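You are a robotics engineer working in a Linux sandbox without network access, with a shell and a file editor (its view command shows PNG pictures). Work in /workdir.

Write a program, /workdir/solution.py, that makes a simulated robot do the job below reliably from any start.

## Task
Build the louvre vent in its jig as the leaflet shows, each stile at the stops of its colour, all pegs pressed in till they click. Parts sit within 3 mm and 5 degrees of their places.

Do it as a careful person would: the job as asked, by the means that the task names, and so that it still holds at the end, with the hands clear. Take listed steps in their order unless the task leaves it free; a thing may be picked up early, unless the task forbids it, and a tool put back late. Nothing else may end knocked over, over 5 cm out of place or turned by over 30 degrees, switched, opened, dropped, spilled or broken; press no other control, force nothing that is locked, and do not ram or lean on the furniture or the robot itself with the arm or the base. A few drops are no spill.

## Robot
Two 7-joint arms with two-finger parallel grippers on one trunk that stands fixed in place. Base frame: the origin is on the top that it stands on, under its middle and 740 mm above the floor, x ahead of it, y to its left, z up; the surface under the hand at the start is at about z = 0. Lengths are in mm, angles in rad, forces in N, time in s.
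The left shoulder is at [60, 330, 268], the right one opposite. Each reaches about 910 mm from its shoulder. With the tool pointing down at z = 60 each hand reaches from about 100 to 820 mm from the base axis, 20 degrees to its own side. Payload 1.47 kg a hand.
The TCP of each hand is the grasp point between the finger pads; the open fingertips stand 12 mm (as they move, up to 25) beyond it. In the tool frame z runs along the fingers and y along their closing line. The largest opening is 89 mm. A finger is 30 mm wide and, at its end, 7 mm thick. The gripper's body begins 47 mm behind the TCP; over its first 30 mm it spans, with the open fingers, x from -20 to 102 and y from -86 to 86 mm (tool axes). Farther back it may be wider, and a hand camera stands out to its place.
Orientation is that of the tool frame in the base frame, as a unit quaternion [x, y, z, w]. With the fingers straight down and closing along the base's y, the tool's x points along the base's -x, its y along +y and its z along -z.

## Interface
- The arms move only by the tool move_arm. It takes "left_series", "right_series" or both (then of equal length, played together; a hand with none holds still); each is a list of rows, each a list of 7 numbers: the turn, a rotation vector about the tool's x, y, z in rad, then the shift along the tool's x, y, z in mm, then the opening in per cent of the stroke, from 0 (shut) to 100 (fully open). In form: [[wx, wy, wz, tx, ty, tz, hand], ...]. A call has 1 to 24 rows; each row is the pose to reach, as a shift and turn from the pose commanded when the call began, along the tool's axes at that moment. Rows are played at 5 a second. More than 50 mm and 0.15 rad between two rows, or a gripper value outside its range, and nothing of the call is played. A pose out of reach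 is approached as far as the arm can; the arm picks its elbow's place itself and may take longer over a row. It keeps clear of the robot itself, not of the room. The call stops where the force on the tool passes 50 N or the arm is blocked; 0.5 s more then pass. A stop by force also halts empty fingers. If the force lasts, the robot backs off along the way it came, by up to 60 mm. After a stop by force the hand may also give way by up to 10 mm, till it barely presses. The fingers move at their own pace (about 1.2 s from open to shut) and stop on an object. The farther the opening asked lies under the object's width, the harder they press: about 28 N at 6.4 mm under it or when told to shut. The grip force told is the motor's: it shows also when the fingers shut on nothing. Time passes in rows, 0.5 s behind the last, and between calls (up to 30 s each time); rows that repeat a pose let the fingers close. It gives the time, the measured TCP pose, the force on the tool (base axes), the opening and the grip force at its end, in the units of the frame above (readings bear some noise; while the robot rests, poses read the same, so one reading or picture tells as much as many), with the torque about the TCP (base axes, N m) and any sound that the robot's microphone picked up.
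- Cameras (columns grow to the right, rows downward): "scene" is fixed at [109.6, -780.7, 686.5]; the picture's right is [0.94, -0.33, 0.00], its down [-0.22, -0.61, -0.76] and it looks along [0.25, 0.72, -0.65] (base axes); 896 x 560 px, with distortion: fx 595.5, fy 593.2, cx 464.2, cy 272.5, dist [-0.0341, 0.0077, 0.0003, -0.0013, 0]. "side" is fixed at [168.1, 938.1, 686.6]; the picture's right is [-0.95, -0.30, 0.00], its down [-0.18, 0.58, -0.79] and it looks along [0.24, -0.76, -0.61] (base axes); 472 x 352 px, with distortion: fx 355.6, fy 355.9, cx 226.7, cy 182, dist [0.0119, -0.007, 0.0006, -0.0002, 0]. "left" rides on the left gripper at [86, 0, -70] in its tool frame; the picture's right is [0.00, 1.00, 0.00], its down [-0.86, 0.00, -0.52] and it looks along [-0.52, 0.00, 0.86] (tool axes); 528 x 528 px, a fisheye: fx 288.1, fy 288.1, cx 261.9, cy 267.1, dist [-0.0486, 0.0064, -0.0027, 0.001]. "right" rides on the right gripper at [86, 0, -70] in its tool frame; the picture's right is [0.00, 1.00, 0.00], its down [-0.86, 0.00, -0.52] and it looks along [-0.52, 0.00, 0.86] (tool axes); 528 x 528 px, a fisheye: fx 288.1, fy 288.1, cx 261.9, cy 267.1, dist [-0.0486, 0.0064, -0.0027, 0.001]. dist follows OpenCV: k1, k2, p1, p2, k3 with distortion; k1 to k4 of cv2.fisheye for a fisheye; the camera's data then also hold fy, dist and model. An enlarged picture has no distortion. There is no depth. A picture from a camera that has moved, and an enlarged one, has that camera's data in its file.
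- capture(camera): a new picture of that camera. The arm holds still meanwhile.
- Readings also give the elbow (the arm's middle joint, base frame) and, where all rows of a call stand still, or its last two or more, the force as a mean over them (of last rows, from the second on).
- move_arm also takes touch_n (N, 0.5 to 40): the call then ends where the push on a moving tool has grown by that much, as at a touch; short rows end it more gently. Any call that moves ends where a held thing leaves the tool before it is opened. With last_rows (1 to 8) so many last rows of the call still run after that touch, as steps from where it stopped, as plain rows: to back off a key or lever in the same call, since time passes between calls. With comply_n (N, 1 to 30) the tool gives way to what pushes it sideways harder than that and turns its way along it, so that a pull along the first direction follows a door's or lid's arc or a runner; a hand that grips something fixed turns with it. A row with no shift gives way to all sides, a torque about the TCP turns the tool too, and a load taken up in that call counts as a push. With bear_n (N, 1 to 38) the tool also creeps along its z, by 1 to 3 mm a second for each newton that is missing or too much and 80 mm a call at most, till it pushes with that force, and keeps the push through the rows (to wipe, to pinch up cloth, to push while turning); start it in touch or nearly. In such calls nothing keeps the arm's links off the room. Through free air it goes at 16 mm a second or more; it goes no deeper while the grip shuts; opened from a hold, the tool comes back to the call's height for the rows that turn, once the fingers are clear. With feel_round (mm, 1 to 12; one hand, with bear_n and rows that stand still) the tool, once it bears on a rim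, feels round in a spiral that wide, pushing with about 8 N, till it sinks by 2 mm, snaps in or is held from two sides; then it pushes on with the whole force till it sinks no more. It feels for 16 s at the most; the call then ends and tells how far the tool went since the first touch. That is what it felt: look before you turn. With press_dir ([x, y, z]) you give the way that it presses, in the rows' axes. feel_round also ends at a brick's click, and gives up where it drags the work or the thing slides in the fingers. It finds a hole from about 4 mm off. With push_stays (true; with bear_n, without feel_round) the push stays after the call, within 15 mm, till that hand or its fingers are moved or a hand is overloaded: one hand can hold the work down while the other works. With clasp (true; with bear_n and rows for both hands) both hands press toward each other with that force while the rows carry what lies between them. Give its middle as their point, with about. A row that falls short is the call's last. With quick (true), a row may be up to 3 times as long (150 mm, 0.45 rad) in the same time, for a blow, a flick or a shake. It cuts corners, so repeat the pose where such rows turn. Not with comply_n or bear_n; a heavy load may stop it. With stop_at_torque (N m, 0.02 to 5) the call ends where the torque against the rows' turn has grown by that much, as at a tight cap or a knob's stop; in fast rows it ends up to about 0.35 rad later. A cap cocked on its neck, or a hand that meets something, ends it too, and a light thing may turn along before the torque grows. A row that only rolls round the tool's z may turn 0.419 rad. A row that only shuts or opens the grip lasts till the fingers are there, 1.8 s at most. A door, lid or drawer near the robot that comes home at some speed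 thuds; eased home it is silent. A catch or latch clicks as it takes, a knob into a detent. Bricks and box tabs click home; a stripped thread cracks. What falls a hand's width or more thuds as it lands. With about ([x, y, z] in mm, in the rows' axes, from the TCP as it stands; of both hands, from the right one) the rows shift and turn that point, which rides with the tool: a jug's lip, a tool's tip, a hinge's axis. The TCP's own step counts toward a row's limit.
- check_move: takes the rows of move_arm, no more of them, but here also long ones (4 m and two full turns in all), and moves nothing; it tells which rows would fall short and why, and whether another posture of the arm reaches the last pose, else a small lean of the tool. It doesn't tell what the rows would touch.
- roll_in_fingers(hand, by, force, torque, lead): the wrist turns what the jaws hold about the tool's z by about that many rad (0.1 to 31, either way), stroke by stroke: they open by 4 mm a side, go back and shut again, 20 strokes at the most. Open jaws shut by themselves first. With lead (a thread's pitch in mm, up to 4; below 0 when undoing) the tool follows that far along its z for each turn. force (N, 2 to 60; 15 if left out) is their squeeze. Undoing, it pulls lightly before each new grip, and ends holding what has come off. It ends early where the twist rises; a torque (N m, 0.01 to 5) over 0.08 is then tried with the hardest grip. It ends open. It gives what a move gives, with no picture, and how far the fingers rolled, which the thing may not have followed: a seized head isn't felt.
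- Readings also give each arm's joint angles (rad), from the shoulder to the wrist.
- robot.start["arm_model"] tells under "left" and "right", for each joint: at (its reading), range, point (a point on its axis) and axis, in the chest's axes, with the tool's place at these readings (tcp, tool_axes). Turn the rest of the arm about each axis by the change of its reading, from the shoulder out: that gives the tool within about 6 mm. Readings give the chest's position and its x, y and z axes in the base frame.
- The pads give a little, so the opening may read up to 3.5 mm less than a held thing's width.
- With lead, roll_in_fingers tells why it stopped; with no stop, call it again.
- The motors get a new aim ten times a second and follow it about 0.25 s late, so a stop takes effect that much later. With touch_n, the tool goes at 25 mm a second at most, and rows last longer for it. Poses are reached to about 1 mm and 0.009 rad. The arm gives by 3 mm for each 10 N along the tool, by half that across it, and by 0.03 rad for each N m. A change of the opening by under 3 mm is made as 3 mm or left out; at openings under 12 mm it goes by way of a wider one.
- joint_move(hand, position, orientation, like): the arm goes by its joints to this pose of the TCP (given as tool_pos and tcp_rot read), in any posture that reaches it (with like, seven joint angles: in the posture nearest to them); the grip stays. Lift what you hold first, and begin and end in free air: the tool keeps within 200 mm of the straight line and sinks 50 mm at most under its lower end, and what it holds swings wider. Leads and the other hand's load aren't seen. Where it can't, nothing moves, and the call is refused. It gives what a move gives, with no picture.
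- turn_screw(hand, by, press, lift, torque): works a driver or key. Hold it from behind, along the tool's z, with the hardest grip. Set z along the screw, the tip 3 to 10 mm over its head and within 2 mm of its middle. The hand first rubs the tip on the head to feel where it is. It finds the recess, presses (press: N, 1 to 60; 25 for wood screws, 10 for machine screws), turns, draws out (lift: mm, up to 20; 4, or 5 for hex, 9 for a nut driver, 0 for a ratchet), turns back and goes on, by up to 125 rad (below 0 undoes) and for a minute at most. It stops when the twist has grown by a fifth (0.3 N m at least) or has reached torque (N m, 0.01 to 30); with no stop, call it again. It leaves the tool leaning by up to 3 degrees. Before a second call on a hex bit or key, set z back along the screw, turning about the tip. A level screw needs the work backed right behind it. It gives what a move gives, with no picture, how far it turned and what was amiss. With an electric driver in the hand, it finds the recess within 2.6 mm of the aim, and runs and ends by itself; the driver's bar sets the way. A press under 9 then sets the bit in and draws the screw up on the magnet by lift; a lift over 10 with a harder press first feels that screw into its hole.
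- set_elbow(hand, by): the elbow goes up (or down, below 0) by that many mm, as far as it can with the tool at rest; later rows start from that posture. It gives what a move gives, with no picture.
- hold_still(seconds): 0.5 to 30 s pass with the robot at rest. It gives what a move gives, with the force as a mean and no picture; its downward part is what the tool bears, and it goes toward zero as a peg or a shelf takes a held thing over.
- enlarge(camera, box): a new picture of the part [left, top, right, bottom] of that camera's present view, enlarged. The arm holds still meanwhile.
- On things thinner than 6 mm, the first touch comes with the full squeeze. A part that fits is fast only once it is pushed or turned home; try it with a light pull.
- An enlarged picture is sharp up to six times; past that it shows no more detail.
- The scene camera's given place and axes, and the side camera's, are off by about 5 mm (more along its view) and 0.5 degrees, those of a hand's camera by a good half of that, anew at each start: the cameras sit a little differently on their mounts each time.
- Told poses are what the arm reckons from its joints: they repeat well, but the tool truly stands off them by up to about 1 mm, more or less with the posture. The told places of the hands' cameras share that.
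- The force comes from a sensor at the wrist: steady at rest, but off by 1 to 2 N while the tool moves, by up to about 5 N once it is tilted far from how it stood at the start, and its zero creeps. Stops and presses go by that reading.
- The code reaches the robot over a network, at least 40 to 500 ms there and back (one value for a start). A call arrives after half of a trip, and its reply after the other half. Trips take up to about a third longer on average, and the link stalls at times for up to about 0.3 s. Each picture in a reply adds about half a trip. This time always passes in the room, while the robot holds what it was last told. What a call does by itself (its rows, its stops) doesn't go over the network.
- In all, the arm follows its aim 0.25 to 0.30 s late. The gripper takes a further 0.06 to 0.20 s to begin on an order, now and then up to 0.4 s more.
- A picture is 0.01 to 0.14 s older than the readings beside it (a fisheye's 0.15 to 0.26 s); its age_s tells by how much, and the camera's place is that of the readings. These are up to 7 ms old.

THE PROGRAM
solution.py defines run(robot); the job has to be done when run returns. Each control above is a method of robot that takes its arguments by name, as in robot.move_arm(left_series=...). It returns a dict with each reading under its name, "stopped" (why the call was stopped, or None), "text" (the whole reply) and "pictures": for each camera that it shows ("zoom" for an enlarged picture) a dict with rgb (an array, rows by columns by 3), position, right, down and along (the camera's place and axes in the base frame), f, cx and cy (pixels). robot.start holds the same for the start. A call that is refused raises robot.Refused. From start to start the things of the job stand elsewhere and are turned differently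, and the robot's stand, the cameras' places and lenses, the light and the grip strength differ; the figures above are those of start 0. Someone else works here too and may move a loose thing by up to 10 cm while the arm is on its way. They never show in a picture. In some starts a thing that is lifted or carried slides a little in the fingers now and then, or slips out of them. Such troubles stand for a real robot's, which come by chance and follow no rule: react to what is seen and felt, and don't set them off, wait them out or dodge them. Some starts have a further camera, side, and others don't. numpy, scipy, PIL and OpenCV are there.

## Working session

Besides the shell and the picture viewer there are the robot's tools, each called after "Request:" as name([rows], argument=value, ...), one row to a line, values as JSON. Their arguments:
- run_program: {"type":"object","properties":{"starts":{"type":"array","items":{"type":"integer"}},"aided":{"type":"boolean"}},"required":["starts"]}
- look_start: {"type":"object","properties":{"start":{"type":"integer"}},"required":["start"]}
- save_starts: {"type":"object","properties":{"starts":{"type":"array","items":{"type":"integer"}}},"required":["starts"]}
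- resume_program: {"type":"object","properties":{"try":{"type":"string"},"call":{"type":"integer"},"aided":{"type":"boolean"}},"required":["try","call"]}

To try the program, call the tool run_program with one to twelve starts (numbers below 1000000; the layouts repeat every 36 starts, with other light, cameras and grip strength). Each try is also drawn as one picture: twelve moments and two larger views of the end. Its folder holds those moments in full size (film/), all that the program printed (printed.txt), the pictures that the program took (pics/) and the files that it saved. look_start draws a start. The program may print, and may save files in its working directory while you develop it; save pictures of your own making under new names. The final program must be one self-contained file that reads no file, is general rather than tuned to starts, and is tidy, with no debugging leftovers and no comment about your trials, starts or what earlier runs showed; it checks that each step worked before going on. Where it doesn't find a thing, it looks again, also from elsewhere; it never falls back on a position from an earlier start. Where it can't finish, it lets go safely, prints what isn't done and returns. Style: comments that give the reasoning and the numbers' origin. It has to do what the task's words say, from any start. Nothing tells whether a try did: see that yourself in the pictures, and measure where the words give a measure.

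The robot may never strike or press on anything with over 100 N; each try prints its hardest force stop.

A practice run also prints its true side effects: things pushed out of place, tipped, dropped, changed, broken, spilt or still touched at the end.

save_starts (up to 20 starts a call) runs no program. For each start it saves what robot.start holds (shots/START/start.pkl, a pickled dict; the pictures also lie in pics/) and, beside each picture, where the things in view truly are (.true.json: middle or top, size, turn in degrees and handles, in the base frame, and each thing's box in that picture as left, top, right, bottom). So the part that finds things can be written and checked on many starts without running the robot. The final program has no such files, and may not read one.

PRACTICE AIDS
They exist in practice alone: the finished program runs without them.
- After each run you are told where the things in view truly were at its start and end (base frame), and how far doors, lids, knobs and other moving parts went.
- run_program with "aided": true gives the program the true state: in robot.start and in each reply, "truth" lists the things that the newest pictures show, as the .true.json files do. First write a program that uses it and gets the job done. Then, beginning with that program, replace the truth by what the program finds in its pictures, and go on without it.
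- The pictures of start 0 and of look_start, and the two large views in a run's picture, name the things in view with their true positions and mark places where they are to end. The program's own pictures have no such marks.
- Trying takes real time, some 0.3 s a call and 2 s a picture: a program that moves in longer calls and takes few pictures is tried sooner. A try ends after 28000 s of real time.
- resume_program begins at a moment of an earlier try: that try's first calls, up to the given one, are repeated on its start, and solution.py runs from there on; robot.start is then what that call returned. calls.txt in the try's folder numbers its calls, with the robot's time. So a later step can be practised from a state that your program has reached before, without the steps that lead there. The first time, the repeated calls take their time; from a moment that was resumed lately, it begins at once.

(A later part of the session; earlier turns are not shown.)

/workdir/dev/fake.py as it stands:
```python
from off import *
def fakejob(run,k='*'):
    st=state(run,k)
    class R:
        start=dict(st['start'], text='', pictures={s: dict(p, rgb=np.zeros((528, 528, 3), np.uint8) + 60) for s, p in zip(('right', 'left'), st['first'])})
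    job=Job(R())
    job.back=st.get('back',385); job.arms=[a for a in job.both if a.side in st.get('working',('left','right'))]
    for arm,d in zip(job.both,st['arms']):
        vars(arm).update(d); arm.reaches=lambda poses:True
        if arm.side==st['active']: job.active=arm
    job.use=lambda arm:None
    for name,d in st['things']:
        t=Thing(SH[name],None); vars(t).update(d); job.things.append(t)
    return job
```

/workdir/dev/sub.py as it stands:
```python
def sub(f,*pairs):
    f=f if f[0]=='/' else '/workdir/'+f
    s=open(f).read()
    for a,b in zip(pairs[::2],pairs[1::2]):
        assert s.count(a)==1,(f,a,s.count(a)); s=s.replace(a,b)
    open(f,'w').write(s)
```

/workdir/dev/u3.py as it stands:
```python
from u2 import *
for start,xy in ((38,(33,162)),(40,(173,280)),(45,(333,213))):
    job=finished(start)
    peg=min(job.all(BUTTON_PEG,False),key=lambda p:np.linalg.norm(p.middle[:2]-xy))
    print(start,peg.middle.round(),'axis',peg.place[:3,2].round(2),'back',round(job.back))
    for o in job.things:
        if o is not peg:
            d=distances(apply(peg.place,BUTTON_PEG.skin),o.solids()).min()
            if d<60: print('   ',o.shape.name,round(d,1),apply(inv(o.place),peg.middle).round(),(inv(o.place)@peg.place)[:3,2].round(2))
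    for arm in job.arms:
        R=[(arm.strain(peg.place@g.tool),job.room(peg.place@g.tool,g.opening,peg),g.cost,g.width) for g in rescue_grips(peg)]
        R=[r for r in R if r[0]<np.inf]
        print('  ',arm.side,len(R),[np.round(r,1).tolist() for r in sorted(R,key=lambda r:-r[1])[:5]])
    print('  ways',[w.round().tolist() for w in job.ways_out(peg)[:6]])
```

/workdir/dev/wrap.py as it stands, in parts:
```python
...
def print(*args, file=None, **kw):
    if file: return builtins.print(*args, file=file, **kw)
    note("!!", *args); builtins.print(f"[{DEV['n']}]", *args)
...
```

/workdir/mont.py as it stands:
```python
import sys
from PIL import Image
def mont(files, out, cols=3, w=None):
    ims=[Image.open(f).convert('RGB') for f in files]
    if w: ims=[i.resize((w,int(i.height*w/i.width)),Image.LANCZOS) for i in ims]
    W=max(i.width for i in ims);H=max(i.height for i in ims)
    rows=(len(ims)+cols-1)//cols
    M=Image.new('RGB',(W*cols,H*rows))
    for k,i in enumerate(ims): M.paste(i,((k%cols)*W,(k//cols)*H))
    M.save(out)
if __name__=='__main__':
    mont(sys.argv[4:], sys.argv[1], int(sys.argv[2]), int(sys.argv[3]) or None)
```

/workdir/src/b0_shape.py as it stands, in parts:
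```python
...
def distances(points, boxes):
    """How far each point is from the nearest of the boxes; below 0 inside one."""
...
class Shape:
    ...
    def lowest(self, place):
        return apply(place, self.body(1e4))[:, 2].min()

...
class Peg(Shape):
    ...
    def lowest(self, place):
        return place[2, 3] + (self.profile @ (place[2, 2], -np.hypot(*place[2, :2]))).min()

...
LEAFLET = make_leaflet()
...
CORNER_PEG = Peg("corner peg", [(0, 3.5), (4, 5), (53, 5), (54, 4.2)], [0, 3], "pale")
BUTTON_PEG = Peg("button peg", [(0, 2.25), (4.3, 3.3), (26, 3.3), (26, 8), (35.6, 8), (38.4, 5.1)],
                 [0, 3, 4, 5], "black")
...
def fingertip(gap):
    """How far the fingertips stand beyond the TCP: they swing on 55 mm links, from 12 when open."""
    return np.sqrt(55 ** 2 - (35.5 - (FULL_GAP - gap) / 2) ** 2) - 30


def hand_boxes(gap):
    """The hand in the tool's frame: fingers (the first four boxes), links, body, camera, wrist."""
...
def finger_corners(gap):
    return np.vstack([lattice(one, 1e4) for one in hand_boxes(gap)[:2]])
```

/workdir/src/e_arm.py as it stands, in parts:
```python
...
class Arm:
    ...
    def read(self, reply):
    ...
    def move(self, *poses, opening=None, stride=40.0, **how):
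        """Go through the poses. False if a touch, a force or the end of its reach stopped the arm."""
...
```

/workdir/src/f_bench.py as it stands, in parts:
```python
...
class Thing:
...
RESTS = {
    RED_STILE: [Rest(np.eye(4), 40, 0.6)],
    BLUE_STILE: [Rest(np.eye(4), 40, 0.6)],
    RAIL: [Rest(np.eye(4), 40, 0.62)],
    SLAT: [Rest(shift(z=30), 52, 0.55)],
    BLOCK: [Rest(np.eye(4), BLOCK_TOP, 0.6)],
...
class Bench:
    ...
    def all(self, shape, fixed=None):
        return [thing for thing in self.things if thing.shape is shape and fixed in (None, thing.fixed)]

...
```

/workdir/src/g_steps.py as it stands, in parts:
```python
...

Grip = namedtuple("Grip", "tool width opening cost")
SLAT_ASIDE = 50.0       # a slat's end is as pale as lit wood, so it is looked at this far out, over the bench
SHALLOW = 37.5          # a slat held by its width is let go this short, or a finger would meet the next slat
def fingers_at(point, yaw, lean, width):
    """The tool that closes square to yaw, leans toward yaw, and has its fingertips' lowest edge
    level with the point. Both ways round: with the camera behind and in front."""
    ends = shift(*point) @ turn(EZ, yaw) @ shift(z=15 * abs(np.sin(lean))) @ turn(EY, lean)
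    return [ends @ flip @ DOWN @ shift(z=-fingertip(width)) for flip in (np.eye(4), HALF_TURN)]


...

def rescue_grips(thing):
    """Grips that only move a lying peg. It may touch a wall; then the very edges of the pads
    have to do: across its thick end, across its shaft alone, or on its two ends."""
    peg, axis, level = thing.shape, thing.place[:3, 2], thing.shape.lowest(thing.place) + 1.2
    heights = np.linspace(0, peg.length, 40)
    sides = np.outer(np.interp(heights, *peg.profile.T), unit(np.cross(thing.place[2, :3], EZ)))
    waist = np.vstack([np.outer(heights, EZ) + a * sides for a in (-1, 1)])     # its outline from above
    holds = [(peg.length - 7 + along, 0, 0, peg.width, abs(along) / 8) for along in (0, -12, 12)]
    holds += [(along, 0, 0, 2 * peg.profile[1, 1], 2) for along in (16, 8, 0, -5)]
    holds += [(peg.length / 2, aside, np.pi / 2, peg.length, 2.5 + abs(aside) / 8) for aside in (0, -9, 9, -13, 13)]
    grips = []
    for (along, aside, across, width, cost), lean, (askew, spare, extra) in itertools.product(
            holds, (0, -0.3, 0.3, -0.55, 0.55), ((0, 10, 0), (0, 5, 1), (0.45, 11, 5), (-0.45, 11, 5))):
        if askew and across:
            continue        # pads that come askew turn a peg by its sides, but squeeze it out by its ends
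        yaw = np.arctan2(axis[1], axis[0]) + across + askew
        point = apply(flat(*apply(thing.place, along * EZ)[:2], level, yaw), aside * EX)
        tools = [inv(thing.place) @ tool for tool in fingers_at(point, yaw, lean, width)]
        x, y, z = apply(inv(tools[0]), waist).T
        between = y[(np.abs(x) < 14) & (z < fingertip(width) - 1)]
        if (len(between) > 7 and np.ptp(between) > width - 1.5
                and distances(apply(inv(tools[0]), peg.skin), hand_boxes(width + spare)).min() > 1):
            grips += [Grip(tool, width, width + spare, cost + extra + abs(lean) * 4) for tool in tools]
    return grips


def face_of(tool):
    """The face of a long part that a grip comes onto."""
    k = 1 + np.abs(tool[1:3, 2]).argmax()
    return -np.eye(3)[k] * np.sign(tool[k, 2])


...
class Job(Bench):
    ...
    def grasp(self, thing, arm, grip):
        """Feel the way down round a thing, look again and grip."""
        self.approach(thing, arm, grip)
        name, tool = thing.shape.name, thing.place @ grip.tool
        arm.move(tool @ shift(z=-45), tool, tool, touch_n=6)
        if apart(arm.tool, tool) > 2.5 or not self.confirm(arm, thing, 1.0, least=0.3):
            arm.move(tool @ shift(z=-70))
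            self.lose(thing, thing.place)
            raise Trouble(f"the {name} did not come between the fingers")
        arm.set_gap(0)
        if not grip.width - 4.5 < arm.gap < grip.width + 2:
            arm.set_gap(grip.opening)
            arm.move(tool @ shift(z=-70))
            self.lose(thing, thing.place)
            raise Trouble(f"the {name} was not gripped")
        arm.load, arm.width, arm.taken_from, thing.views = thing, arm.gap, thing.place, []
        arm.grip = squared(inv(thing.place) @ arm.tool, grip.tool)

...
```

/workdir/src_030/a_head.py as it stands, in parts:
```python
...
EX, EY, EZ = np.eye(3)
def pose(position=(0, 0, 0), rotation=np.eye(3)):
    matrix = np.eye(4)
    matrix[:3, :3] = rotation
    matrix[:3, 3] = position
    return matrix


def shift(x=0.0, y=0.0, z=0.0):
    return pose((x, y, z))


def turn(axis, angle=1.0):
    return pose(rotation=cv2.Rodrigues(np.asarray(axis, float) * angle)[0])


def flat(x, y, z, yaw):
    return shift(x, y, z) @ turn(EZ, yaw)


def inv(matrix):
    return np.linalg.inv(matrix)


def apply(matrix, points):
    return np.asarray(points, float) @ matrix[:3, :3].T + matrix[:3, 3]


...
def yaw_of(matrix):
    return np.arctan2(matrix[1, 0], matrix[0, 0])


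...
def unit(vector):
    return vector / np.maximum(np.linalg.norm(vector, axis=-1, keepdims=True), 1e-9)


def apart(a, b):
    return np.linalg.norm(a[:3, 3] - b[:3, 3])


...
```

```bash
cd /workdir && for d in runs/02[7-9]* runs/03*; do [ -f $d/notes.txt ] && awk -v d=$d '/\] take /{ if (p) print d, l, "-> ok"; p=0; if ($0 ~ /\(np.float64\((38.4|6.6|54.0)\)|\((38.4|6.6|54.0),/) {p=1; l=$1" "$(NF-2)" "$(NF-1)" "$NF} } /!!/{ if (p) {print d, l, "->", $0; p=0} }' $d/notes.txt; done | sed 's/np.float64//g' | cut -c1-200
```

```text
runs/027_start1 [674] ((54.0), (64.0), 3.625) -> [684] !! corner peg: the corner peg did not come between the fingers
runs/027_start1 [694] ((54.0), (64.0), 3.625) -> ok
runs/027_start5 [529] ((54.0), (64.0), 4.7) -> [533] !! corner peg: the corner peg is not where it was seen
runs/027_start5 [597] ((54.0), (64.0), 4.7) -> [600] !! corner peg: the corner peg is not where it was seen
runs/027_start8 [583] ((6.6), (11.6), 5.2) -> [592] !! button peg: the button peg was not gripped
runs/027_start8 [601] ((6.6), (11.6), 5.2) -> [609] !! button peg: the button peg was not gripped
runs/027_start8 [629] ((6.6), (16.6), 4.2) -> [637] !! button peg: the button peg was not gripped
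runs/027_start8 [648] ((6.6), (11.6), 4.2) -> [663] !! button peg: the button peg was not gripped
runs/027_start8 [755] ((6.6), (11.6), 5.2) -> [763] !! button peg: the button peg was not gripped
runs/027_start8 [770] ((6.6), (16.6), 4.2) -> [778] !! button peg: the button peg was not gripped
runs/027_start8 [802] ((6.6), (11.6), 5.2) -> [818] !! button peg: the button peg was not gripped
runs/027_start8 [836] ((6.6), (11.6), 4.2) -> [844] !! button peg: the button peg was not gripped
runs/027_start8 [864] ((6.6), (11.6), 5.2) -> [878] !! button peg: the button peg did not come between the fingers
runs/027_start8 [894] ((6.6), (11.6), 5.2) -> [902] !! button peg: the button peg was not gripped
runs/027_start8 [922] ((6.6), (16.6), 4.2) -> [938] !! button peg: the button peg was not gripped
runs/027_start9 [717] ((38.4), (43.4), 6.825) -> [729] !! button peg: the button peg was not gripped
runs/030_start39 [886] ((6.6), (16.6), 2) -> [893] !! button peg: the button peg did not come between the fingers
runs/030_start39 [900] ((6.6), (16.6), 2) -> ok
runs/030_start40 [1289] ((54.0), (64.0), 4.125) -> ok
runs/030_start40 [1420] ((6.6), (16.6), 2) -> ok
runs/030_start40 [1575] ((6.6), (16.6), 3.2) -> ok
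runs/030_start42 [715] ((6.6), (16.6), 2) -> [723] !! button peg: the button peg was not gripped
runs/030_start42 [732] ((6.6), (16.6), 2) -> ok
runs/030_start45 [481] ((54.0), (64.0), 4.125) -> [490] !! corner peg: the corner peg did not come between the fingers
runs/030_start45 [498] ((54.0), (64.0), 4.125) -> ok
runs/031_start45 [887] ((38.4), (43.4), 6.825) -> [895] !! button peg: the button peg was not gripped
```

```bash
cd /workdir && grep -E "^\[(71[5-9]|72[0-3]|73[2-9]|74[0-2])\]" runs/030_start42/notes.txt | grep -v cand | cut -c1-170; awk '$1>=718 && $1<=723 || $1>=736 && $1<=741' runs/030_start42/log.txt | cut -c1-220; grep -E "^\[(88[6-9]|89[0-3]|90[0-9])\]" runs/030_start39/notes.txt | grep -v cand | cut -c1-170; awk '$1>=889 && $1<=893' runs/030_start39/log.txt | cut -c1-220; ls runs/030_start42/o07[12]* runs/030_start42/o073* runs/030_start39/o08[89]* runs/030_start39/o090*
```

```text
[715] take <[137.8  -0.  115.8] [-19.5   0.   19.4]> (np.float64(6.6), np.float64(16.6), 2)
[718] confirm button peg left 0.73 <[-0.8 -0.3 -0. ] [ 0.3 -0.2 -1.6]>
[720] confirm button peg left 0.58 <[-0.  -0.7 -0. ] [-1.1  0.3  1.4]>
[723] !! button peg: the button peg was not gripped
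[732] take <[-137.4   -0.1 -116.2] [-20.7  -0.   11.5]> (np.float64(6.6), np.float64(16.6), 2)
[735] confirm button peg left 0.72 <[-0.1 -0.7 -0. ] [ 0.6  0.2 -0.2]>
[737] confirm button peg left 0.60 <[-0.1  0.   0. ] [-0.2 -0.  -0.4]>
718 enlarge None {'camera': 'left', 'box': [208, 184, 314, 291]} 0.7s
719 move_arm left {'left_series': 4, 'touch_n': 6} 4.3s 1060.3 [415.6 198.7  25.3] [ 0.3 -1.2  0.2] 16.8 [ 0.31  0.13  0.04  2.58 -0.01  0.43 -0.1 ] None {'hardest press of base, trunk or arm so far': '614 N', 'stops so 
720 enlarge None {'camera': 'left', 'box': [195, 241, 325, 372]} 0.7s
721 move_arm left {'left_series': 1} 1.4s 1061.9 [415.6 198.7  25.3] [ 0.4 -1.3 -0.2] 15.6 [ 0.31  0.13  0.04  2.58 -0.01  0.42 -0.1 ] None {'left_mean force': [0.41, -1.26, -0.13], 'right_mean force': [-0.71, -0.01, -0.
722 move_arm left {'left_series': 1} 1.6s 1063.7 [415.6 198.7  25.3] [ 0.6 -1.3 -0.1] 16.3 [ 0.31  0.13  0.04  2.58 -0.01  0.42 -0.1 ] None {'left_mean force': [0.44, -1.32, -0.15], 'right_mean force': [-0.7, -0.03, -0.2
723 move_arm left {'left_series': 2} 1.0s 1064.8 [415.1 199.   95. ] [ 0.5 -1.4 -0.5] 16.3 [ 0.31 -0.08  0.04  2.56  0.01  0.66 -0.11] None {'hardest press of base, trunk or arm so far': '614 N', 'stops so far': '7, the 
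736 move_arm left {'left_series': 4, 'touch_n': 6} 4.3s 1082.2 [408.3 202.3  25.5] [ 0.6 -1.3  0.6] 16.3 [ 0.32  0.1   0.03  2.62 -0.01  0.4  -0.1 ] None {'hardest press of base, trunk or arm so far': '614 N', 'stops so 
737 enlarge None {'camera': 'left', 'box': [189, 221, 328, 360]} 0.7s
738 move_arm left {'left_series': 1} 1.6s 1084.0 [408.3 202.3  25.4] [ 0.4 -1.4 -0.2] 6.9 [ 0.32  0.1   0.03  2.62 -0.02  0.4  -0.1 ] None {'left_mean force': [0.53, -1.32, -0.06], 'right_mean force': [-0.63, -0.03, -0.2
739 move_arm left {'left_series': 3} 1.7s 1085.3 [407.7 202.5  61. ] [ 0.4 -1.5 -0.2] 6.9 [ 0.32 -0.01  0.03  2.62 -0.01  0.52 -0.11] None {'hardest press of base, trunk or arm so far': '614 N', 'stops so far': '7, the h
740 check_move left {'left_series': 21} 0.8s every row is in reach
741 move_arm left {'left_series': 17} 4.8s 1090.1 [370.7 343.7  62.1] [ 0.1 -1.8 -0.4] 6.9 [ 0.04 -0.15 -0.15  2.74  0.16  0.62  0.62] None {'hardest press of base, trunk or arm so far': '614 N', 'stops so far': '7, the 
[886] take <[138.2  -0.1 115.3] [-19.5   0.   19.6]> (np.float64(6.6), np.float64(16.6), 2)
[890] confirm button peg left 0.74 <[-14.5  -0.1   2.9] [-0.8  3.7 -1.4]>
[892] confirm button peg left 0.27 <[-1.3  0.4 -0. ] [ 0.2 -1.6 -0.4]>
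[893] !! button peg: the button peg did not come between the fingers
[900] take <[138.2  -0.2 115.2] [-20.9   0.   11.8]> (np.float64(6.6), np.float64(16.6), 2)
[903] confirm button peg left 0.75 <[-0.9  0.  -0. ] [ 0.6  0.4 -1.4]>
[905] confirm button peg left 0.65 <[0.  0.1 0. ] [ 0.4  0.1 -0.3]>
889 move_arm left {'left_series': 8} 1.8s 1484.8 [376.1 275.9  94.9] [ 0.6  0.1 -0.4] 16.8 [-0.16 -0.28  0.35  2.75  0.15  0.67  0.47] None
890 enlarge None {'camera': 'left', 'box': [210, 184, 317, 291]} 0.6s
891 move_arm left {'left_series': 6, 'touch_n': 6} 3.7s 1489.8 [372.  281.8  25.6] [ 0.8  0.3 -0.7] 16.8 [-0.24 -0.04  0.4   2.8   0.04  0.38  0.79] None
892 enlarge None {'camera': 'left', 'box': [195, 243, 325, 372]} 0.7s
893 move_arm left {'left_series': 2} 1.1s 1491.1 [371.1 281.9  96. ] [ 0.6  0.  -0.6] 16.8 [-0.19 -0.31  0.37  2.76  0.17  0.68  0.69] None
runs/030_start39/o0884_freed.jpg
runs/030_start39/o0890_take.jpg
runs/030_start39/o0892_take.jpg
runs/030_start39/o0898_close.jpg
runs/030_start39/o0903_take.jpg
runs/030_start39/o0905_take.jpg
runs/030_start42/o0713_inspect.jpg
runs/030_start42/o0718_take.jpg
runs/030_start42/o0720_take.jpg
runs/030_start42/o0728_take.jpg
runs/030_start42/o0729_take.jpg
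runs/030_start42/o0730_close.jpg
runs/030_start42/o0735_take.jpg
runs/030_start42/o0737_take.jpg
```

```bash
cd /workdir/dev && cat > u4.py <<'EOF'
from fake import *
import re
for s in range(36,48):
    job=fakejob(f'030_start{s}','04')
    xs=[]
    for l in open(f'../runs/030_start{s}/notes.txt'):
        m=re.match(r'\[\d+\] cand button peg \[\s*(\S+)\s+(\S+)\s+(\S+)\s*\]',l)
        if m and float(m[1])>job.back-10: xs.append(round(float(m[1])))
    lf=job.all(LEAFLET)[0].place
    print(s,'jig',job.arms[0].origin[:2,3].round(),round(np.degrees(yaw_of(job.arms[0].origin)),1),'leaflet',lf[:2,3].round(),round(np.degrees(yaw_of(lf)),1),'back',round(job.back),sorted(xs)[:14])
EOF
python3 u4.py
```

```text
36 jig [366.  13.] -0.2 leaflet [206. -24.] 0.7 back 396 []
37 jig [366.  16.] -0.1 leaflet [183. -62.] -2.4 back 373 []
38 jig [365.  14.] -0.1 leaflet [197. -49.] -3.6 back 387 []
39 jig [316.  14.] -0.1 leaflet [189.   3.] -1.2 back 379 [384, 385, 385, 386, 386, 387, 387, 388, 388, 389, 391, 408, 408, 409]
40 jig [364.  15.] -0.1 leaflet [216.  44.] -0.9 back 406 []
41 jig [365.  16.] -0.2 leaflet [208. -17.] -0.1 back 398 []
42 jig [363.  15.] 0.0 leaflet [192. -41.] -4.9 back 382 []
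43 jig [365.  16.] -0.2 leaflet [212.  29.] -1.6 back 402 []
44 jig [366.  16.] 0.1 leaflet [209. -10.] -1.7 back 399 []
45 jig [364.  16.] -0.1 leaflet [202. -31.] -0.6 back 392 []
46 jig [365.  15.] -0.1 leaflet [205. -24.] 0.3 back 395 []
47 jig [ 316. -334.] -0.1 leaflet [170. -76.] 1.5 back 360 []
```

```bash
cd /workdir && python3 - <<'EOF'
import sys,re; sys.path.insert(0,'dev')
from sub import sub
s=open('src/g_steps.py').read()
a=s.index('def rescue_grips(thing):'); b=s.index('def face_of(tool):')
s=s[:a]+'''def rescue_grips(thing):
    """Grips that only move a lying peg. It may touch a wall; then the very edges of the pads
    have to do: across its thick end, across its shaft alone, or on its two ends. Under
    something tall the hand leans, or it rolls round the peg until one finger is at the bench."""
    peg, level = thing.shape, thing.shape.lowest(thing.place) + 1.2
    bearing, heights = np.arctan2(*thing.place[1::-1, 2]), np.linspace(0, peg.length, 40)
    holds = [(peg.length - 7 + along, 0, 0, peg.width, abs(along) / 8) for along in (0, -12, 12)]
    holds += [(along, 0, 0, 2 * peg.profile[1, 1], 2) for along in (16, 8, 0, -5)]
    holds += [(peg.length / 2, aside, np.pi / 2, peg.length, 4 + abs(aside) / 8) for aside in (0, -9, 9, -13, 13)]
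    slants = [(0, 0), (-0.3, 0), (0.3, 0), (-0.55, 0), (0.55, 0), (0, -0.3), (0, 0.3)]
    grips = []
    for (along, aside, across, width, cost), (lean, roll), (askew, spare, extra) in itertools.product(
            holds, slants, ((0, 10, 0), (0, 5, 1), (0.45, 11, 3), (-0.45, 11, 3))):
        if across and (askew or roll or lean and peg is BUTTON_PEG):
            continue        # pads that come askew turn a peg by its sides, but squeeze it out by its ends
        point = flat(*apply(thing.place, along * EZ), bearing + across + askew) @ shift(aside) @ turn(EX, roll)
        tools = [point @ tool for tool in fingers_at((0, 0, 0), 0, lean, width)]
        drop = (apply(tools[0], finger_corners(width + spare * bool(roll)))[:, 2].min() - level) / np.cos(roll)
        tools = [inv(thing.place) @ pose(-drop * point[:3, 2]) @ tool for tool in tools]
        sides = np.outer(np.interp(heights, *peg.profile.T), unit(np.cross(EZ, tools[0][:3, 2])))
        x, y, z = apply(inv(tools[0]), np.vstack([np.outer(heights, EZ) + a * sides for a in (-1, 1)])).T
        between = y[(np.abs(x) < 14) & (z < fingertip(width) - 1)]      # of its outline, as the hand comes to it
        if (len(between) > 7 and width - 1.5 < np.ptp(between) < width + spare - 2
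                and distances(apply(inv(tools[0]), peg.skin), hand_boxes(width + spare)).min() > 1):
            grips += [Grip(tool, width, width + spare, cost + extra + 4 * abs(lean) + 8 * abs(roll), 2) for tool in tools]
    return grips


'''+s[b:]
open('src/g_steps.py','w').write(s)
sub('src/g_steps.py','''Grip = namedtuple("Grip", "tool width opening cost")
''','''# With sink, the hand feels that much further down, for what the peg lies on.
Grip = namedtuple("Grip", "tool width opening cost sink", defaults=[0])
''','''        arm.move(tool @ shift(z=-45), tool, tool, touch_n=6)
        if apart(arm.tool, tool) > 2.5 or''','''        arm.move(tool @ shift(z=-45), *[tool @ shift(z=grip.sink)] * 2, touch_n=4 if grip.sink else 6)
        if apart(arm.tool, tool) > 2.5 + grip.sink / 2 or''')
EOF
cd dev; cat > u5.py <<'EOF'
from fake import *
for shape in (BUTTON_PEG,CORNER_PEG):
  for rest in RESTS[shape]:
    t=Thing(shape,flat(0,0,0,0.3)@rest.pose); G=rescue_grips(t)
    print(shape.name,len(G))
    print(Counter((round(g.width,1),round(g.opening,1),round(g.cost,1)) for g in G[::2]))
    print({round(apply(t.place@g.tool,finger_corners(g.opening))[:,2].min(),1) for g in G})
EOF
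python3 u5.py; python3 u3.py | grep -v "^    "
```

```text
button peg 154
Counter({(np.float64(16.0), np.float64(27.0), 4.2): 4, (np.float64(16.0), np.float64(27.0), 5.4): 4, (np.float64(16.0), np.float64(26.0), 3.9): 4, (np.float64(16.0), np.float64(21.0), 4.9): 4, (np.float64(6.6), np.float64(16.6), 3.2): 4, (np.float64(16.0), np.float64(26.0), 2.7): 3, (np.float64(16.0), np.float64(21.0), 3.7): 3, (np.float64(6.6), np.float64(16.6), 2): 3, (np.float64(6.6), np.float64(11.6), 3): 3, (np.float64(6.6), np.float64(16.6), 4.2): 3, (np.float64(16.0), np.float64(27.0), 3.0): 2, (np.float64(16.0), np.float64(26.0), 1.2): 2, (np.float64(16.0), np.float64(21.0), 2.2): 2, (np.float64(16.0), np.float64(26.0), 2.2): 2, (np.float64(16.0), np.float64(21.0), 3.2): 2, (np.float64(16.0), np.float64(27.0), 5.2): 2, (np.float64(16.0), np.float64(26.0), 2.4): 2, (np.float64(16.0), np.float64(21.0), 3.4): 2, (np.float64(16.0), np.float64(26.0), 1.5): 2, (np.float64(16.0), np.float64(21.0), 2.5): 2, (np.float64(16.0), np.float64(26.0), 3.7): 2, (np.float64(16.0), np.float64(21.0), 4.7): 2, (np.float64(6.6), np.float64(11.6), 5.4): 2, (np.float64(6.6), np.float64(11.6), 4.2): 2, (np.float64(6.6), np.float64(11.6), 5.2): 2, (np.float64(38.4), np.float64(48.4), 5.1): 2, (np.float64(38.4), np.float64(43.4), 6.1): 2, (np.float64(38.4), np.float64(48.4), 5.6): 2, (np.float64(38.4), np.float64(43.4), 6.6): 2, (np.float64(16.0), np.float64(26.0), 0.0): 1, (np.float64(16.0), np.float64(21.0), 1.0): 1, (np.float64(38.4), np.float64(48.4), 4.0): 1, (np.float64(38.4), np.float64(43.4), 5.0): 1})
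{np.float64(0.9), np.float64(1.3), np.float64(1.4), np.float64(1.2), np.float64(1.0), np.float64(2.4), np.float64(1.7)}
button peg 188
Counter({(np.float64(6.6), np.float64(16.6), 3.2): 6, (np.float64(6.6), np.float64(16.6), 4.4): 6, (np.float64(6.6), np.float64(11.6), 5.4): 6, (np.float64(6.6), np.float64(16.6), 4.2): 5, (np.float64(16.0), np.float64(27.0), 4.2): 4, (np.float64(16.0), np.float64(27.0), 5.4): 4, (np.float64(16.0), np.float64(26.0), 3.9): 4, (np.float64(16.0), np.float64(21.0), 4.9): 4, (np.float64(6.6), np.float64(11.6), 4.2): 4, (np.float64(6.6), np.float64(16.6), 2): 3, (np.float64(6.6), np.float64(11.6), 3): 3, (np.float64(6.6), np.float64(11.6), 5.2): 3, (np.float64(16.0), np.float64(27.0), 3.0): 2, (np.float64(16.0), np.float64(26.0), 1.2): 2, (np.float64(16.0), np.float64(21.0), 2.2): 2, (np.float64(16.0), np.float64(26.0), 2.2): 2, (np.float64(16.0), np.float64(21.0), 3.2): 2, (np.float64(16.0), np.float64(27.0), 5.2): 2, (np.float64(16.0), np.float64(26.0), 2.4): 2, (np.float64(16.0), np.float64(21.0), 3.4): 2, (np.float64(16.0), np.float64(26.0), 1.5): 2, (np.float64(16.0), np.float64(21.0), 2.5): 2, (np.float64(16.0), np.float64(26.0), 2.7): 2, (np.float64(16.0), np.float64(21.0), 3.7): 2, (np.float64(16.0), np.float64(26.0), 3.7): 2, (np.float64(16.0), np.float64(21.0), 4.7): 2, (np.float64(6.6), np.float64(17.6), 7.2): 2, (np.float64(38.4), np.float64(48.4), 5.1): 2, (np.float64(38.4), np.float64(43.4), 6.1): 2, (np.float64(38.4), np.float64(48.4), 5.6): 2, (np.float64(38.4), np.float64(43.4), 6.6): 2, (np.float64(16.0), np.float64(26.0), 0.0): 1, (np.float64(16.0), np.float64(21.0), 1.0): 1, (np.float64(38.4), np.float64(48.4), 4.0): 1, (np.float64(38.4), np.float64(43.4), 5.0): 1})
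{np.float64(0.9), np.float64(1.3), np.float64(1.4), np.float64(1.2), np.float64(1.0), np.float64(2.4), np.float64(1.7)}
corner peg 152
Counter({(np.float64(10.0), np.float64(20.0), 3.2): 5, (np.float64(10.0), np.float64(15.0), 4.2): 5, (np.float64(10.0), np.float64(20.0), 4.2): 5, (np.float64(10.0), np.float64(15.0), 5.2): 5, (np.float64(10.0), np.float64(20.0), 2): 4, (np.float64(10.0), np.float64(15.0), 3): 4, (np.float64(10.0), np.float64(20.0), 2.7): 3, (np.float64(10.0), np.float64(15.0), 3.7): 3, (np.float64(10.0), np.float64(20.0), 3.7): 3, (np.float64(10.0), np.float64(15.0), 4.7): 3, (np.float64(10.0), np.float64(20.0), 1.5): 2, (np.float64(10.0), np.float64(15.0), 2.5): 2, (np.float64(54.0), np.float64(64.0), 5.1): 2, (np.float64(54.0), np.float64(59.0), 6.1): 2, (np.float64(54.0), np.float64(64.0), 6.3): 2, (np.float64(54.0), np.float64(59.0), 7.3): 2, (np.float64(54.0), np.float64(64.0), 7.3): 2, (np.float64(54.0), np.float64(59.0), 8.3): 2, (np.float64(54.0), np.float64(64.0), 5.6): 2, (np.float64(54.0), np.float64(59.0), 6.6): 2, (np.float64(54.0), np.float64(64.0), 6.8): 2, (np.float64(54.0), np.float64(59.0), 7.8): 2, (np.float64(54.0), np.float64(64.0), 7.8): 2, (np.float64(54.0), np.float64(59.0), 8.8): 2, (np.float64(10.0), np.float64(20.0), 0.0): 1, (np.float64(10.0), np.float64(15.0), 1.0): 1, (np.float64(10.0), np.float64(20.0), 1.2): 1, (np.float64(10.0), np.float64(15.0), 2.2): 1, (np.float64(10.0), np.float64(20.0), 2.2): 1, (np.float64(10.0), np.float64(15.0), 3.2): 1, (np.float64(54.0), np.float64(64.0), 4.0): 1, (np.float64(54.0), np.float64(59.0), 5.0): 1})
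{np.float64(1.1), np.float64(2.1), np.float64(3.1), np.float64(3.2), np.float64(2.9), np.float64(2.0)}
38 [ 33. 162.   4.] axis [0.89 0.42 0.18] back 387
   right 150 [[2.5, -0.5, 6.6, 38.4], [2.0, -0.5, 6.6, 38.4], [2.0, -1.4, 5.1, 38.4], [2.0, -1.4, 5.6, 38.4], [2.4, -1.4, 5.1, 38.4]]
   left 155 [[0.1, -0.5, 6.6, 38.4], [1.5, -0.5, 6.6, 38.4], [1.5, -1.4, 5.1, 38.4], [1.5, -1.4, 5.6, 38.4], [0.1, -1.4, 5.1, 38.4]]
  ways [[-10.0, 22.0, 0.0], [-17.0, 36.0, 0.0], [-30.0, 27.0, 0.0], [-4.0, 70.0, 0.0], [-30.0, 63.0, 0.0], [36.0, 17.0, 0.0]]
40 [173. 280.  10.] axis [-0.18 -0.98  0.  ] back 406
   right 45 [[5.5, -3.3, 5.2, 6.6], [3.5, -3.3, 5.2, 6.6], [4.5, -3.4, 4.2, 6.6], [6.6, -3.4, 4.2, 6.6], [5.5, -3.4, 4.2, 6.6]]
   left 178 [[0.8, -0.7, 5.4, 6.6], [0.8, -0.7, 5.4, 6.6], [0.8, -1.6, 5.4, 6.6], [0.8, -1.6, 5.4, 6.6], [0.8, -2.8, 4.4, 6.6]]
  ways [[20.0, -13.0, 0.0], [24.0, -4.0, 0.0], [23.0, 5.0, 0.0], [20.0, 14.0, 0.0], [39.0, 8.0, 0.0], [33.0, 23.0, 0.0]]
45 [333. 213.   4.] axis [-0.96 -0.23  0.18] back 392
   right 8 [[4.2, -32.7, 2.2, 16.0], [4.2, -32.7, 3.2, 16.0], [6.1, -32.7, 2.2, 16.0], [6.1, -32.7, 3.2, 16.0], [4.4, -37.6, 3.7, 16.0]]
   left 139 [[4.7, -0.2, 2.4, 16.0], [4.7, -0.2, 3.4, 16.0], [4.4, -5.3, 3.9, 16.0], [4.4, -5.3, 4.9, 16.0], [4.9, -10.8, 3.9, 16.0]]
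  ways [[-3.0, 14.0, 0.0], [-8.0, 11.0, 0.0], [-12.0, 7.0, 0.0], [-14.0, 2.0, 0.0], [-14.0, -3.0, 0.0], [14.0, -2.0, 0.0]]
```

```bash
cd /workdir && grep -n "close" runs/030_start38/notes.txt | head -12 | cut -c1-150; grep -n "close" runs/030_start40/notes.txt | head -12 | cut -c1-150; ls runs/030_start38/*close* runs/030_start40/*close* | head -20; grep -n "def make_jig" -A32 src/b0_shape.py
```

```text
42:[102] close [ 64.65 210.75   4.93] 0.78
43:[103] close [210.17 188.55   5.85] 0.74
44:[103]       true-est close [-0.3  0.1 -0.9]
45:[104] close [ 18.79 274.26   4.57] 0.78
46:[104]       true-est close [0.1 0.3 0.5]
47:[105] close [ 33.42 161.67   4.05] 0.79
126:[222] close [ 32.83 163.34   4.57] 0.79
40:[100] close [154.36 133.72   3.97] 0.76
41:[101] close [201.3  352.23   5.65] 0.73
42:[101]       true-est close [-0.4 -1.2 -0.1]
43:[102] close [185.09 194.84   6.03] 0.71
44:[103] close [172.66 280.24   9.92] 0.70
45:[103]       true-est close [-0.1 -1.1 -2.3]
266:[569] close [-425.11 -408.43    5.12] 0.36
278:[638] close [-96.81 656.15   4.74] 0.25
279:[639] close [-118.87  653.92    4.91] 0.26
288:[645] close [ 59.44 620.66   4.83] 0.61
334:[728] close [-112.4   826.53    5.25] 0.33
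335:[729] close [-103.36  894.56    4.86] 0.36
runs/030_start38/o0102_close.jpg
runs/030_start38/o0103_close.jpg
runs/030_start38/o0104_close.jpg
runs/030_start38/o0105_close.jpg
runs/030_start38/o0222_close.jpg
runs/030_start40/o0100_close.jpg
runs/030_start40/o0101_close.jpg
runs/030_start40/o0102_close.jpg
runs/030_start40/o0103_close.jpg
runs/030_start40/o0569_close.jpg
runs/030_start40/o0638_close.jpg
runs/030_start40/o0639_close.jpg
runs/030_start40/o0645_close.jpg
runs/030_start40/o0728_close.jpg
runs/030_start40/o0729_close.jpg
runs/030_start40/o0730_close.jpg
runs/030_start40/o0731_close.jpg
runs/030_start40/o0741_close.jpg
runs/030_start40/o0742_close.jpg
runs/030_start40/o0743_close.jpg
168:def make_jig():
169-    jig = Shape("jig")
170-    jig.rectangle(-125, 125, -152, 152, PLATE)
171-    jig.solid(-125, 125, -152, 152, 0, PLATE)
172-    for a in (-1, 1):
173-        jig.ring(116 * a, 0, PLATE, 3.75)
174-        jig.ring(0, 142 * a, PLATE, 3.75)
175-        for b in (-1, 1):
176-            jig.patch("blue" if a > 0 else "red", 113 * a, 118 * a, 68 * b, 112 * b, PLATE + 10)
177-            for x0, x1, y0, y1, height in ((107.5, 123.5, 60, 120, 10), (50, 110, 132.5, 150.2, 10),
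178-                                           (55, 74.5, 65 - 5 * b, 79 - 5 * b, 6)):
179-                for inset, z in ((0, 0), (0, height - 2.5), (2.5, height)):     # chamfered stops
180-                    corners = (a * (x0 + inset), a * (x1 - inset), b * (y0 + inset), b * (y1 - inset))
181-                    jig.rectangle(*corners, PLATE + z, 4.0)
182-                    if z:
183-                        jig.solid(*corners, PLATE, PLATE + z)
184-    return jig
185-
186-
187-def make_stile(colour, grooved):
188-    """x along it, the way the grooves rise; grooved is the sign of y on the grooves' side."""
189-    stile = Shape(colour + " stile")
190-    stile.rectangle(-101.5, 101.5, -16, 16, 40)
191-    stile.rectangle(-132, 132, -16, 16, 0)
192-    stile.solid(-101.5, 101.5, -16, 16, 0, 40)
193-    stile.solid(-132, 132, -16, 16, 0, 20)
194-    stile.rectangle(-30, 30, -2 * grooved, -12 * grooved, 40)
195-    stile.patch(colour, -25, 25, -6 * grooved, -8 * grooved, 40)
196-    stile.flanks("brown", 110, 16, 4, 14)
197-    stile.patch("brown", -100, 100, -8, 8, 0)
198-    stile.plain_strip(-45, 45, 0, 0)
199-    stile.plain_strip(-80, 80, -16 * grooved, 20)
200-    for a in (-1, 1):
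```

```bash
cd /workdir && python3 mont.py /tmp/m.png 3 440 runs/030_start38/o0105_close.jpg runs/030_start38/o0222_close.jpg runs/030_start40/o0103_close.jpg
```

```text
(no output)
```

View /tmp/m.png

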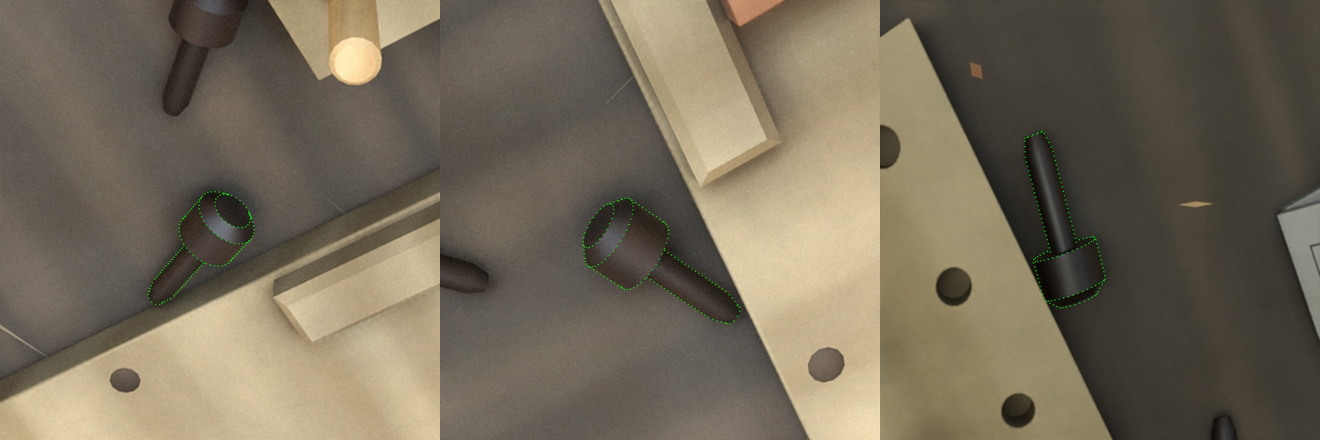

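```bash
cd /workdir && for d in runs/0[23]*; do [ -f $d/notes.txt ] && awk -v d=$d '/\] (close|confirm) /{last=$0} /\] drag /{print d, $0; p=1; next} /!!/{if(p==1){print "     ",$0; p=2}} /\] (close|fallen) /{ if(p==2){print "      ",$0; p=0} }' $d/notes.txt; done | cut -c1-170 | head -40
```

```text
runs/028_start7 [400] drag [30.    0.22  0.  ] <[-0.1  0.1 -0.1] [30.7  0.5  2.2]> [-0.2  0.5  0.1]
      [401] !! slat 5: the slat had to be drawn into the open
       [412] fallen slat <[89.9 -0.6 -0.3] [-33.4 173.8   3.9]> 0.77 0.39 True False
runs/028_start7 [419] drag [30.   -0.29  0.  ] <[ 0.1 -0.1  0. ] [29.9  0.2  0.5]> [-2.3  0.   3.3]
      [420] !! slat 5: the slat had to be drawn into the open
       [432] fallen slat <[  -0.4 -125.2 -129. ] [ -5.4 174.1   3.4]> 0.78 0.38 True False
runs/028_start7 [439] drag [30.    0.01  0.  ] <[ 0.1  0.2 -0.1] [30.4  0.5 -0.3]> [-2.   1.   3.4]
      [440] !! slat 5: the slat had to be drawn into the open
       [451] fallen slat <[86.2 -1.4  1.5] [ 23.6 173.4   6.4]> 0.57 0.43 True False
runs/028_start7 [463] drag [30.    0.11  0.  ] <[-0.  -0.1  0.2] [29.8 -0.3  0.9]> [-2.8 -0.2  6.2]
      [464] !! slat 5: the slat had to be drawn into the open
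       [475] fallen slat <[90.4  0.1  0.1] [ 50.9 173.7   3.4]> 0.84 0.45 True False
runs/028_start7 [482] drag [-30.    -0.09   0.  ] <[0.1 0.4 0. ] [-27.5   0.2   0.8]> [1.3 1.  5.2]
      [483] !! slat 5: the slat had to be drawn into the open
       [495] close [160.82 138.83   6.68] 0.71
runs/028_start7 [502] drag [30.    0.02  0.  ] <[ 0.2  0.1 -0. ] [30.3 -0.3 -0.8]> [-1.7  0.8  3.4]
      [503] !! slat 5: the slat had to be drawn into the open
       [514] fallen slat <[92.   0.1  0.2] [ 51.1 174.3   2.7]> 0.78 0.44 True False
runs/028_start7 [521] drag [30.    0.08  0.  ] <[-0.1  0.1 -0. ] [30.4  0.3 -0.9]> [-0.6  0.9  2.4]
      [522] !! slat 5: the slat had to be drawn into the open
       [535] fallen slat <[92.2 -0.1  0.5] [ 80.3 174.2   3.5]> 0.82 0.47 True False
runs/028_start7 [542] drag [30.    0.13  0.  ] <[-0.  -0.   0.2] [29.4 -0.2 -0.1]> [-2.6  0.6  4.7]
      [543] !! slat 5: the slat had to be drawn into the open
runs/029_start7 [382] drag [-140.     -1.06    0.  ] <[-0.  -0.2  0. ] [-140.2   -1.1   -2.8]> [ 0.1  0.8 -0.3]
      [383] !! slat 5: the slat had to be drawn into the open
       [394] fallen slat <[54.   3.   5.5] [-178.2  155.4   15.5]> 0.81 0.39 True False
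runs/030_start39 [1760] drag [-23.98  -0.95   0.  ] <[-0.9 -1.5  2.2] [ 10.8 -28.1   7.7]> [0.6 0.4 0.7]
      [1761] !! button peg: the button peg had to be drawn into the open
       [1766] fallen button peg <[ 0.5 88.  -0.5] [26.3 97.1 41.9]> 0.27 1.00 True False
runs/031_start45 [879] drag [-3.23 13.62  0.  ] <[-0.  -0.1  0. ] [14.5  1.1  3.2]> [-0.7  1.   3.1]
      [880] !! button peg: the button peg had to be drawn into the open
       [885] close [330.14 219.47   6.37] 0.75
```

```bash
cd /workdir && sed -n 60,150p src/b0_shape.py
```

```text
        self.patch("dark", x - 1, x + 1, y - 1, y + 1, z)

    def cuboid(self, x0, x1, y0, y1, z0, z1):
        self.rectangle(x0, x1, y0, y1, z0)
        self.rectangle(x0, x1, y0, y1, z1)
        for x, y in itertools.product((x0, x1), (y0, y1)):
            self.line((x, y, z0), (x, y, z1))
        self.solid(x0, x1, y0, y1, z0, z1)

    def patch(self, colour, x0, x1, y0, y1, z):
        self.patches.append((colour, lattice(box(x0, x1, y0, y1, z, z), 14)))

    def flanks(self, colour, x, y, z0, z1):
        """Patches on both long sides. They show when the thing has fallen over."""
        self.patches += [(colour, lattice(box(-x, x, side, side, z0, z1), 14)) for side in (-y, y)]

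    def plain_strip(self, x0, x1, y, z):
        pairs = [[(x, y, z), (x + 3, y, z)] for x in range(x0, x1 - 2, 2)]
        self.plain = np.vstack([self.plain, pairs])

    def solid(self, x0, x1, y0, y1, z0, z1):
        self.boxes.append(box(x0, x1, y0, y1, z0, z1))

    def solids(self, place, grow=0.0):
        return [(place @ middle, half + grow) for middle, half in self.boxes]

    def body(self, pitch):
        return np.vstack([lattice(one, pitch) for one in self.boxes])

    def lowest(self, place):
        return apply(place, self.body(1e4))[:, 2].min()

    def skin(self):
        """Points all over its surface, to measure distances from."""
        points = self.body(4.0 if self.radius < 170 else 10.0)
        return points[distances(points, self.boxes) > -0.01]

    def radius(self):
        return np.linalg.norm(self.body(1e4), axis=1).max()

    def middle(self):
        corners = self.body(1e4)
        return (corners.min(0) + corners.max(0)) / 2

    def edges(self, eye):
        """The edge points, with their tangents, that an eye sees (all in the shape's frame)."""
        # The boxes are shrunk a little, or each would hide its own edges.
        shown = ~hidden(self.points, eye, self.solids(np.eye(4), -0.25))
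        return self.points[shown], self.tangents[shown]


class Peg(Shape):
    """A round thing along z, from (z, radius) pairs. Its outline depends on where the eye is."""

    axis = EZ

    def __init__(self, name, profile, rims, colour):
        super().__init__(name, symmetric=True)
        self.profile = np.array(profile, float)
        self.length, self.width = self.profile[-1, 0], 2 * self.profile[:, 1].max()
        self.rims, self.colour = rims, colour
        for (z0, r0), (z1, r1) in zip(profile, profile[1:]):
            if z1 > z0:
                radius = 0.85 * max(r0, r1)     # a square post that the round one nearly covers
                self.solid(-radius, radius, -radius, radius, z0, z1)
                heights = np.arange(z0 + 2, z1 - 1, 3.0)
                if len(heights) > 2:
                    self.patches.append((colour, np.outer(heights, EZ)))

    def lowest(self, place):
        return place[2, 3] + (self.profile @ (place[2, 2], -np.hypot(*place[2, :2]))).min()

    def edges(self, eye):
        outline = Shape(self.name)
        bearing, distance = np.arctan2(eye[1], eye[0]), max(np.hypot(eye[0], eye[1]), 1e-6)
        for (z0, r0), (z1, r1) in zip(self.profile, self.profile[1:]):
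            if z1 > z0:
                # Sight lines graze a cone where its radius, carried on to the eye's level, is
                # the eye's distance from the axis times the cosine of the angle round it.
                cosine = (r0 + (r1 - r0) * (eye[2] - z0) / (z1 - z0)) / distance
                for side in (-1, 1) if abs(cosine) < 1 else ():
                    angle = bearing + side * np.arccos(cosine)
                    out = np.array([np.cos(angle), np.sin(angle), 0])
                    outline.line(r0 * out + z0 * EZ, r1 * out + z1 * EZ, 1.0)
        for z, radius in self.profile[self.rims]:
            outline.ring(0, 0, z, radius, round(5 * radius))
        rays = outline.points[:, None] + unit(eye - outline.points)[:, None] * np.arange(0.5, 50)[:, None]
        radii = np.interp(rays[..., 2], *self.profile.T, left=0, right=0)
```

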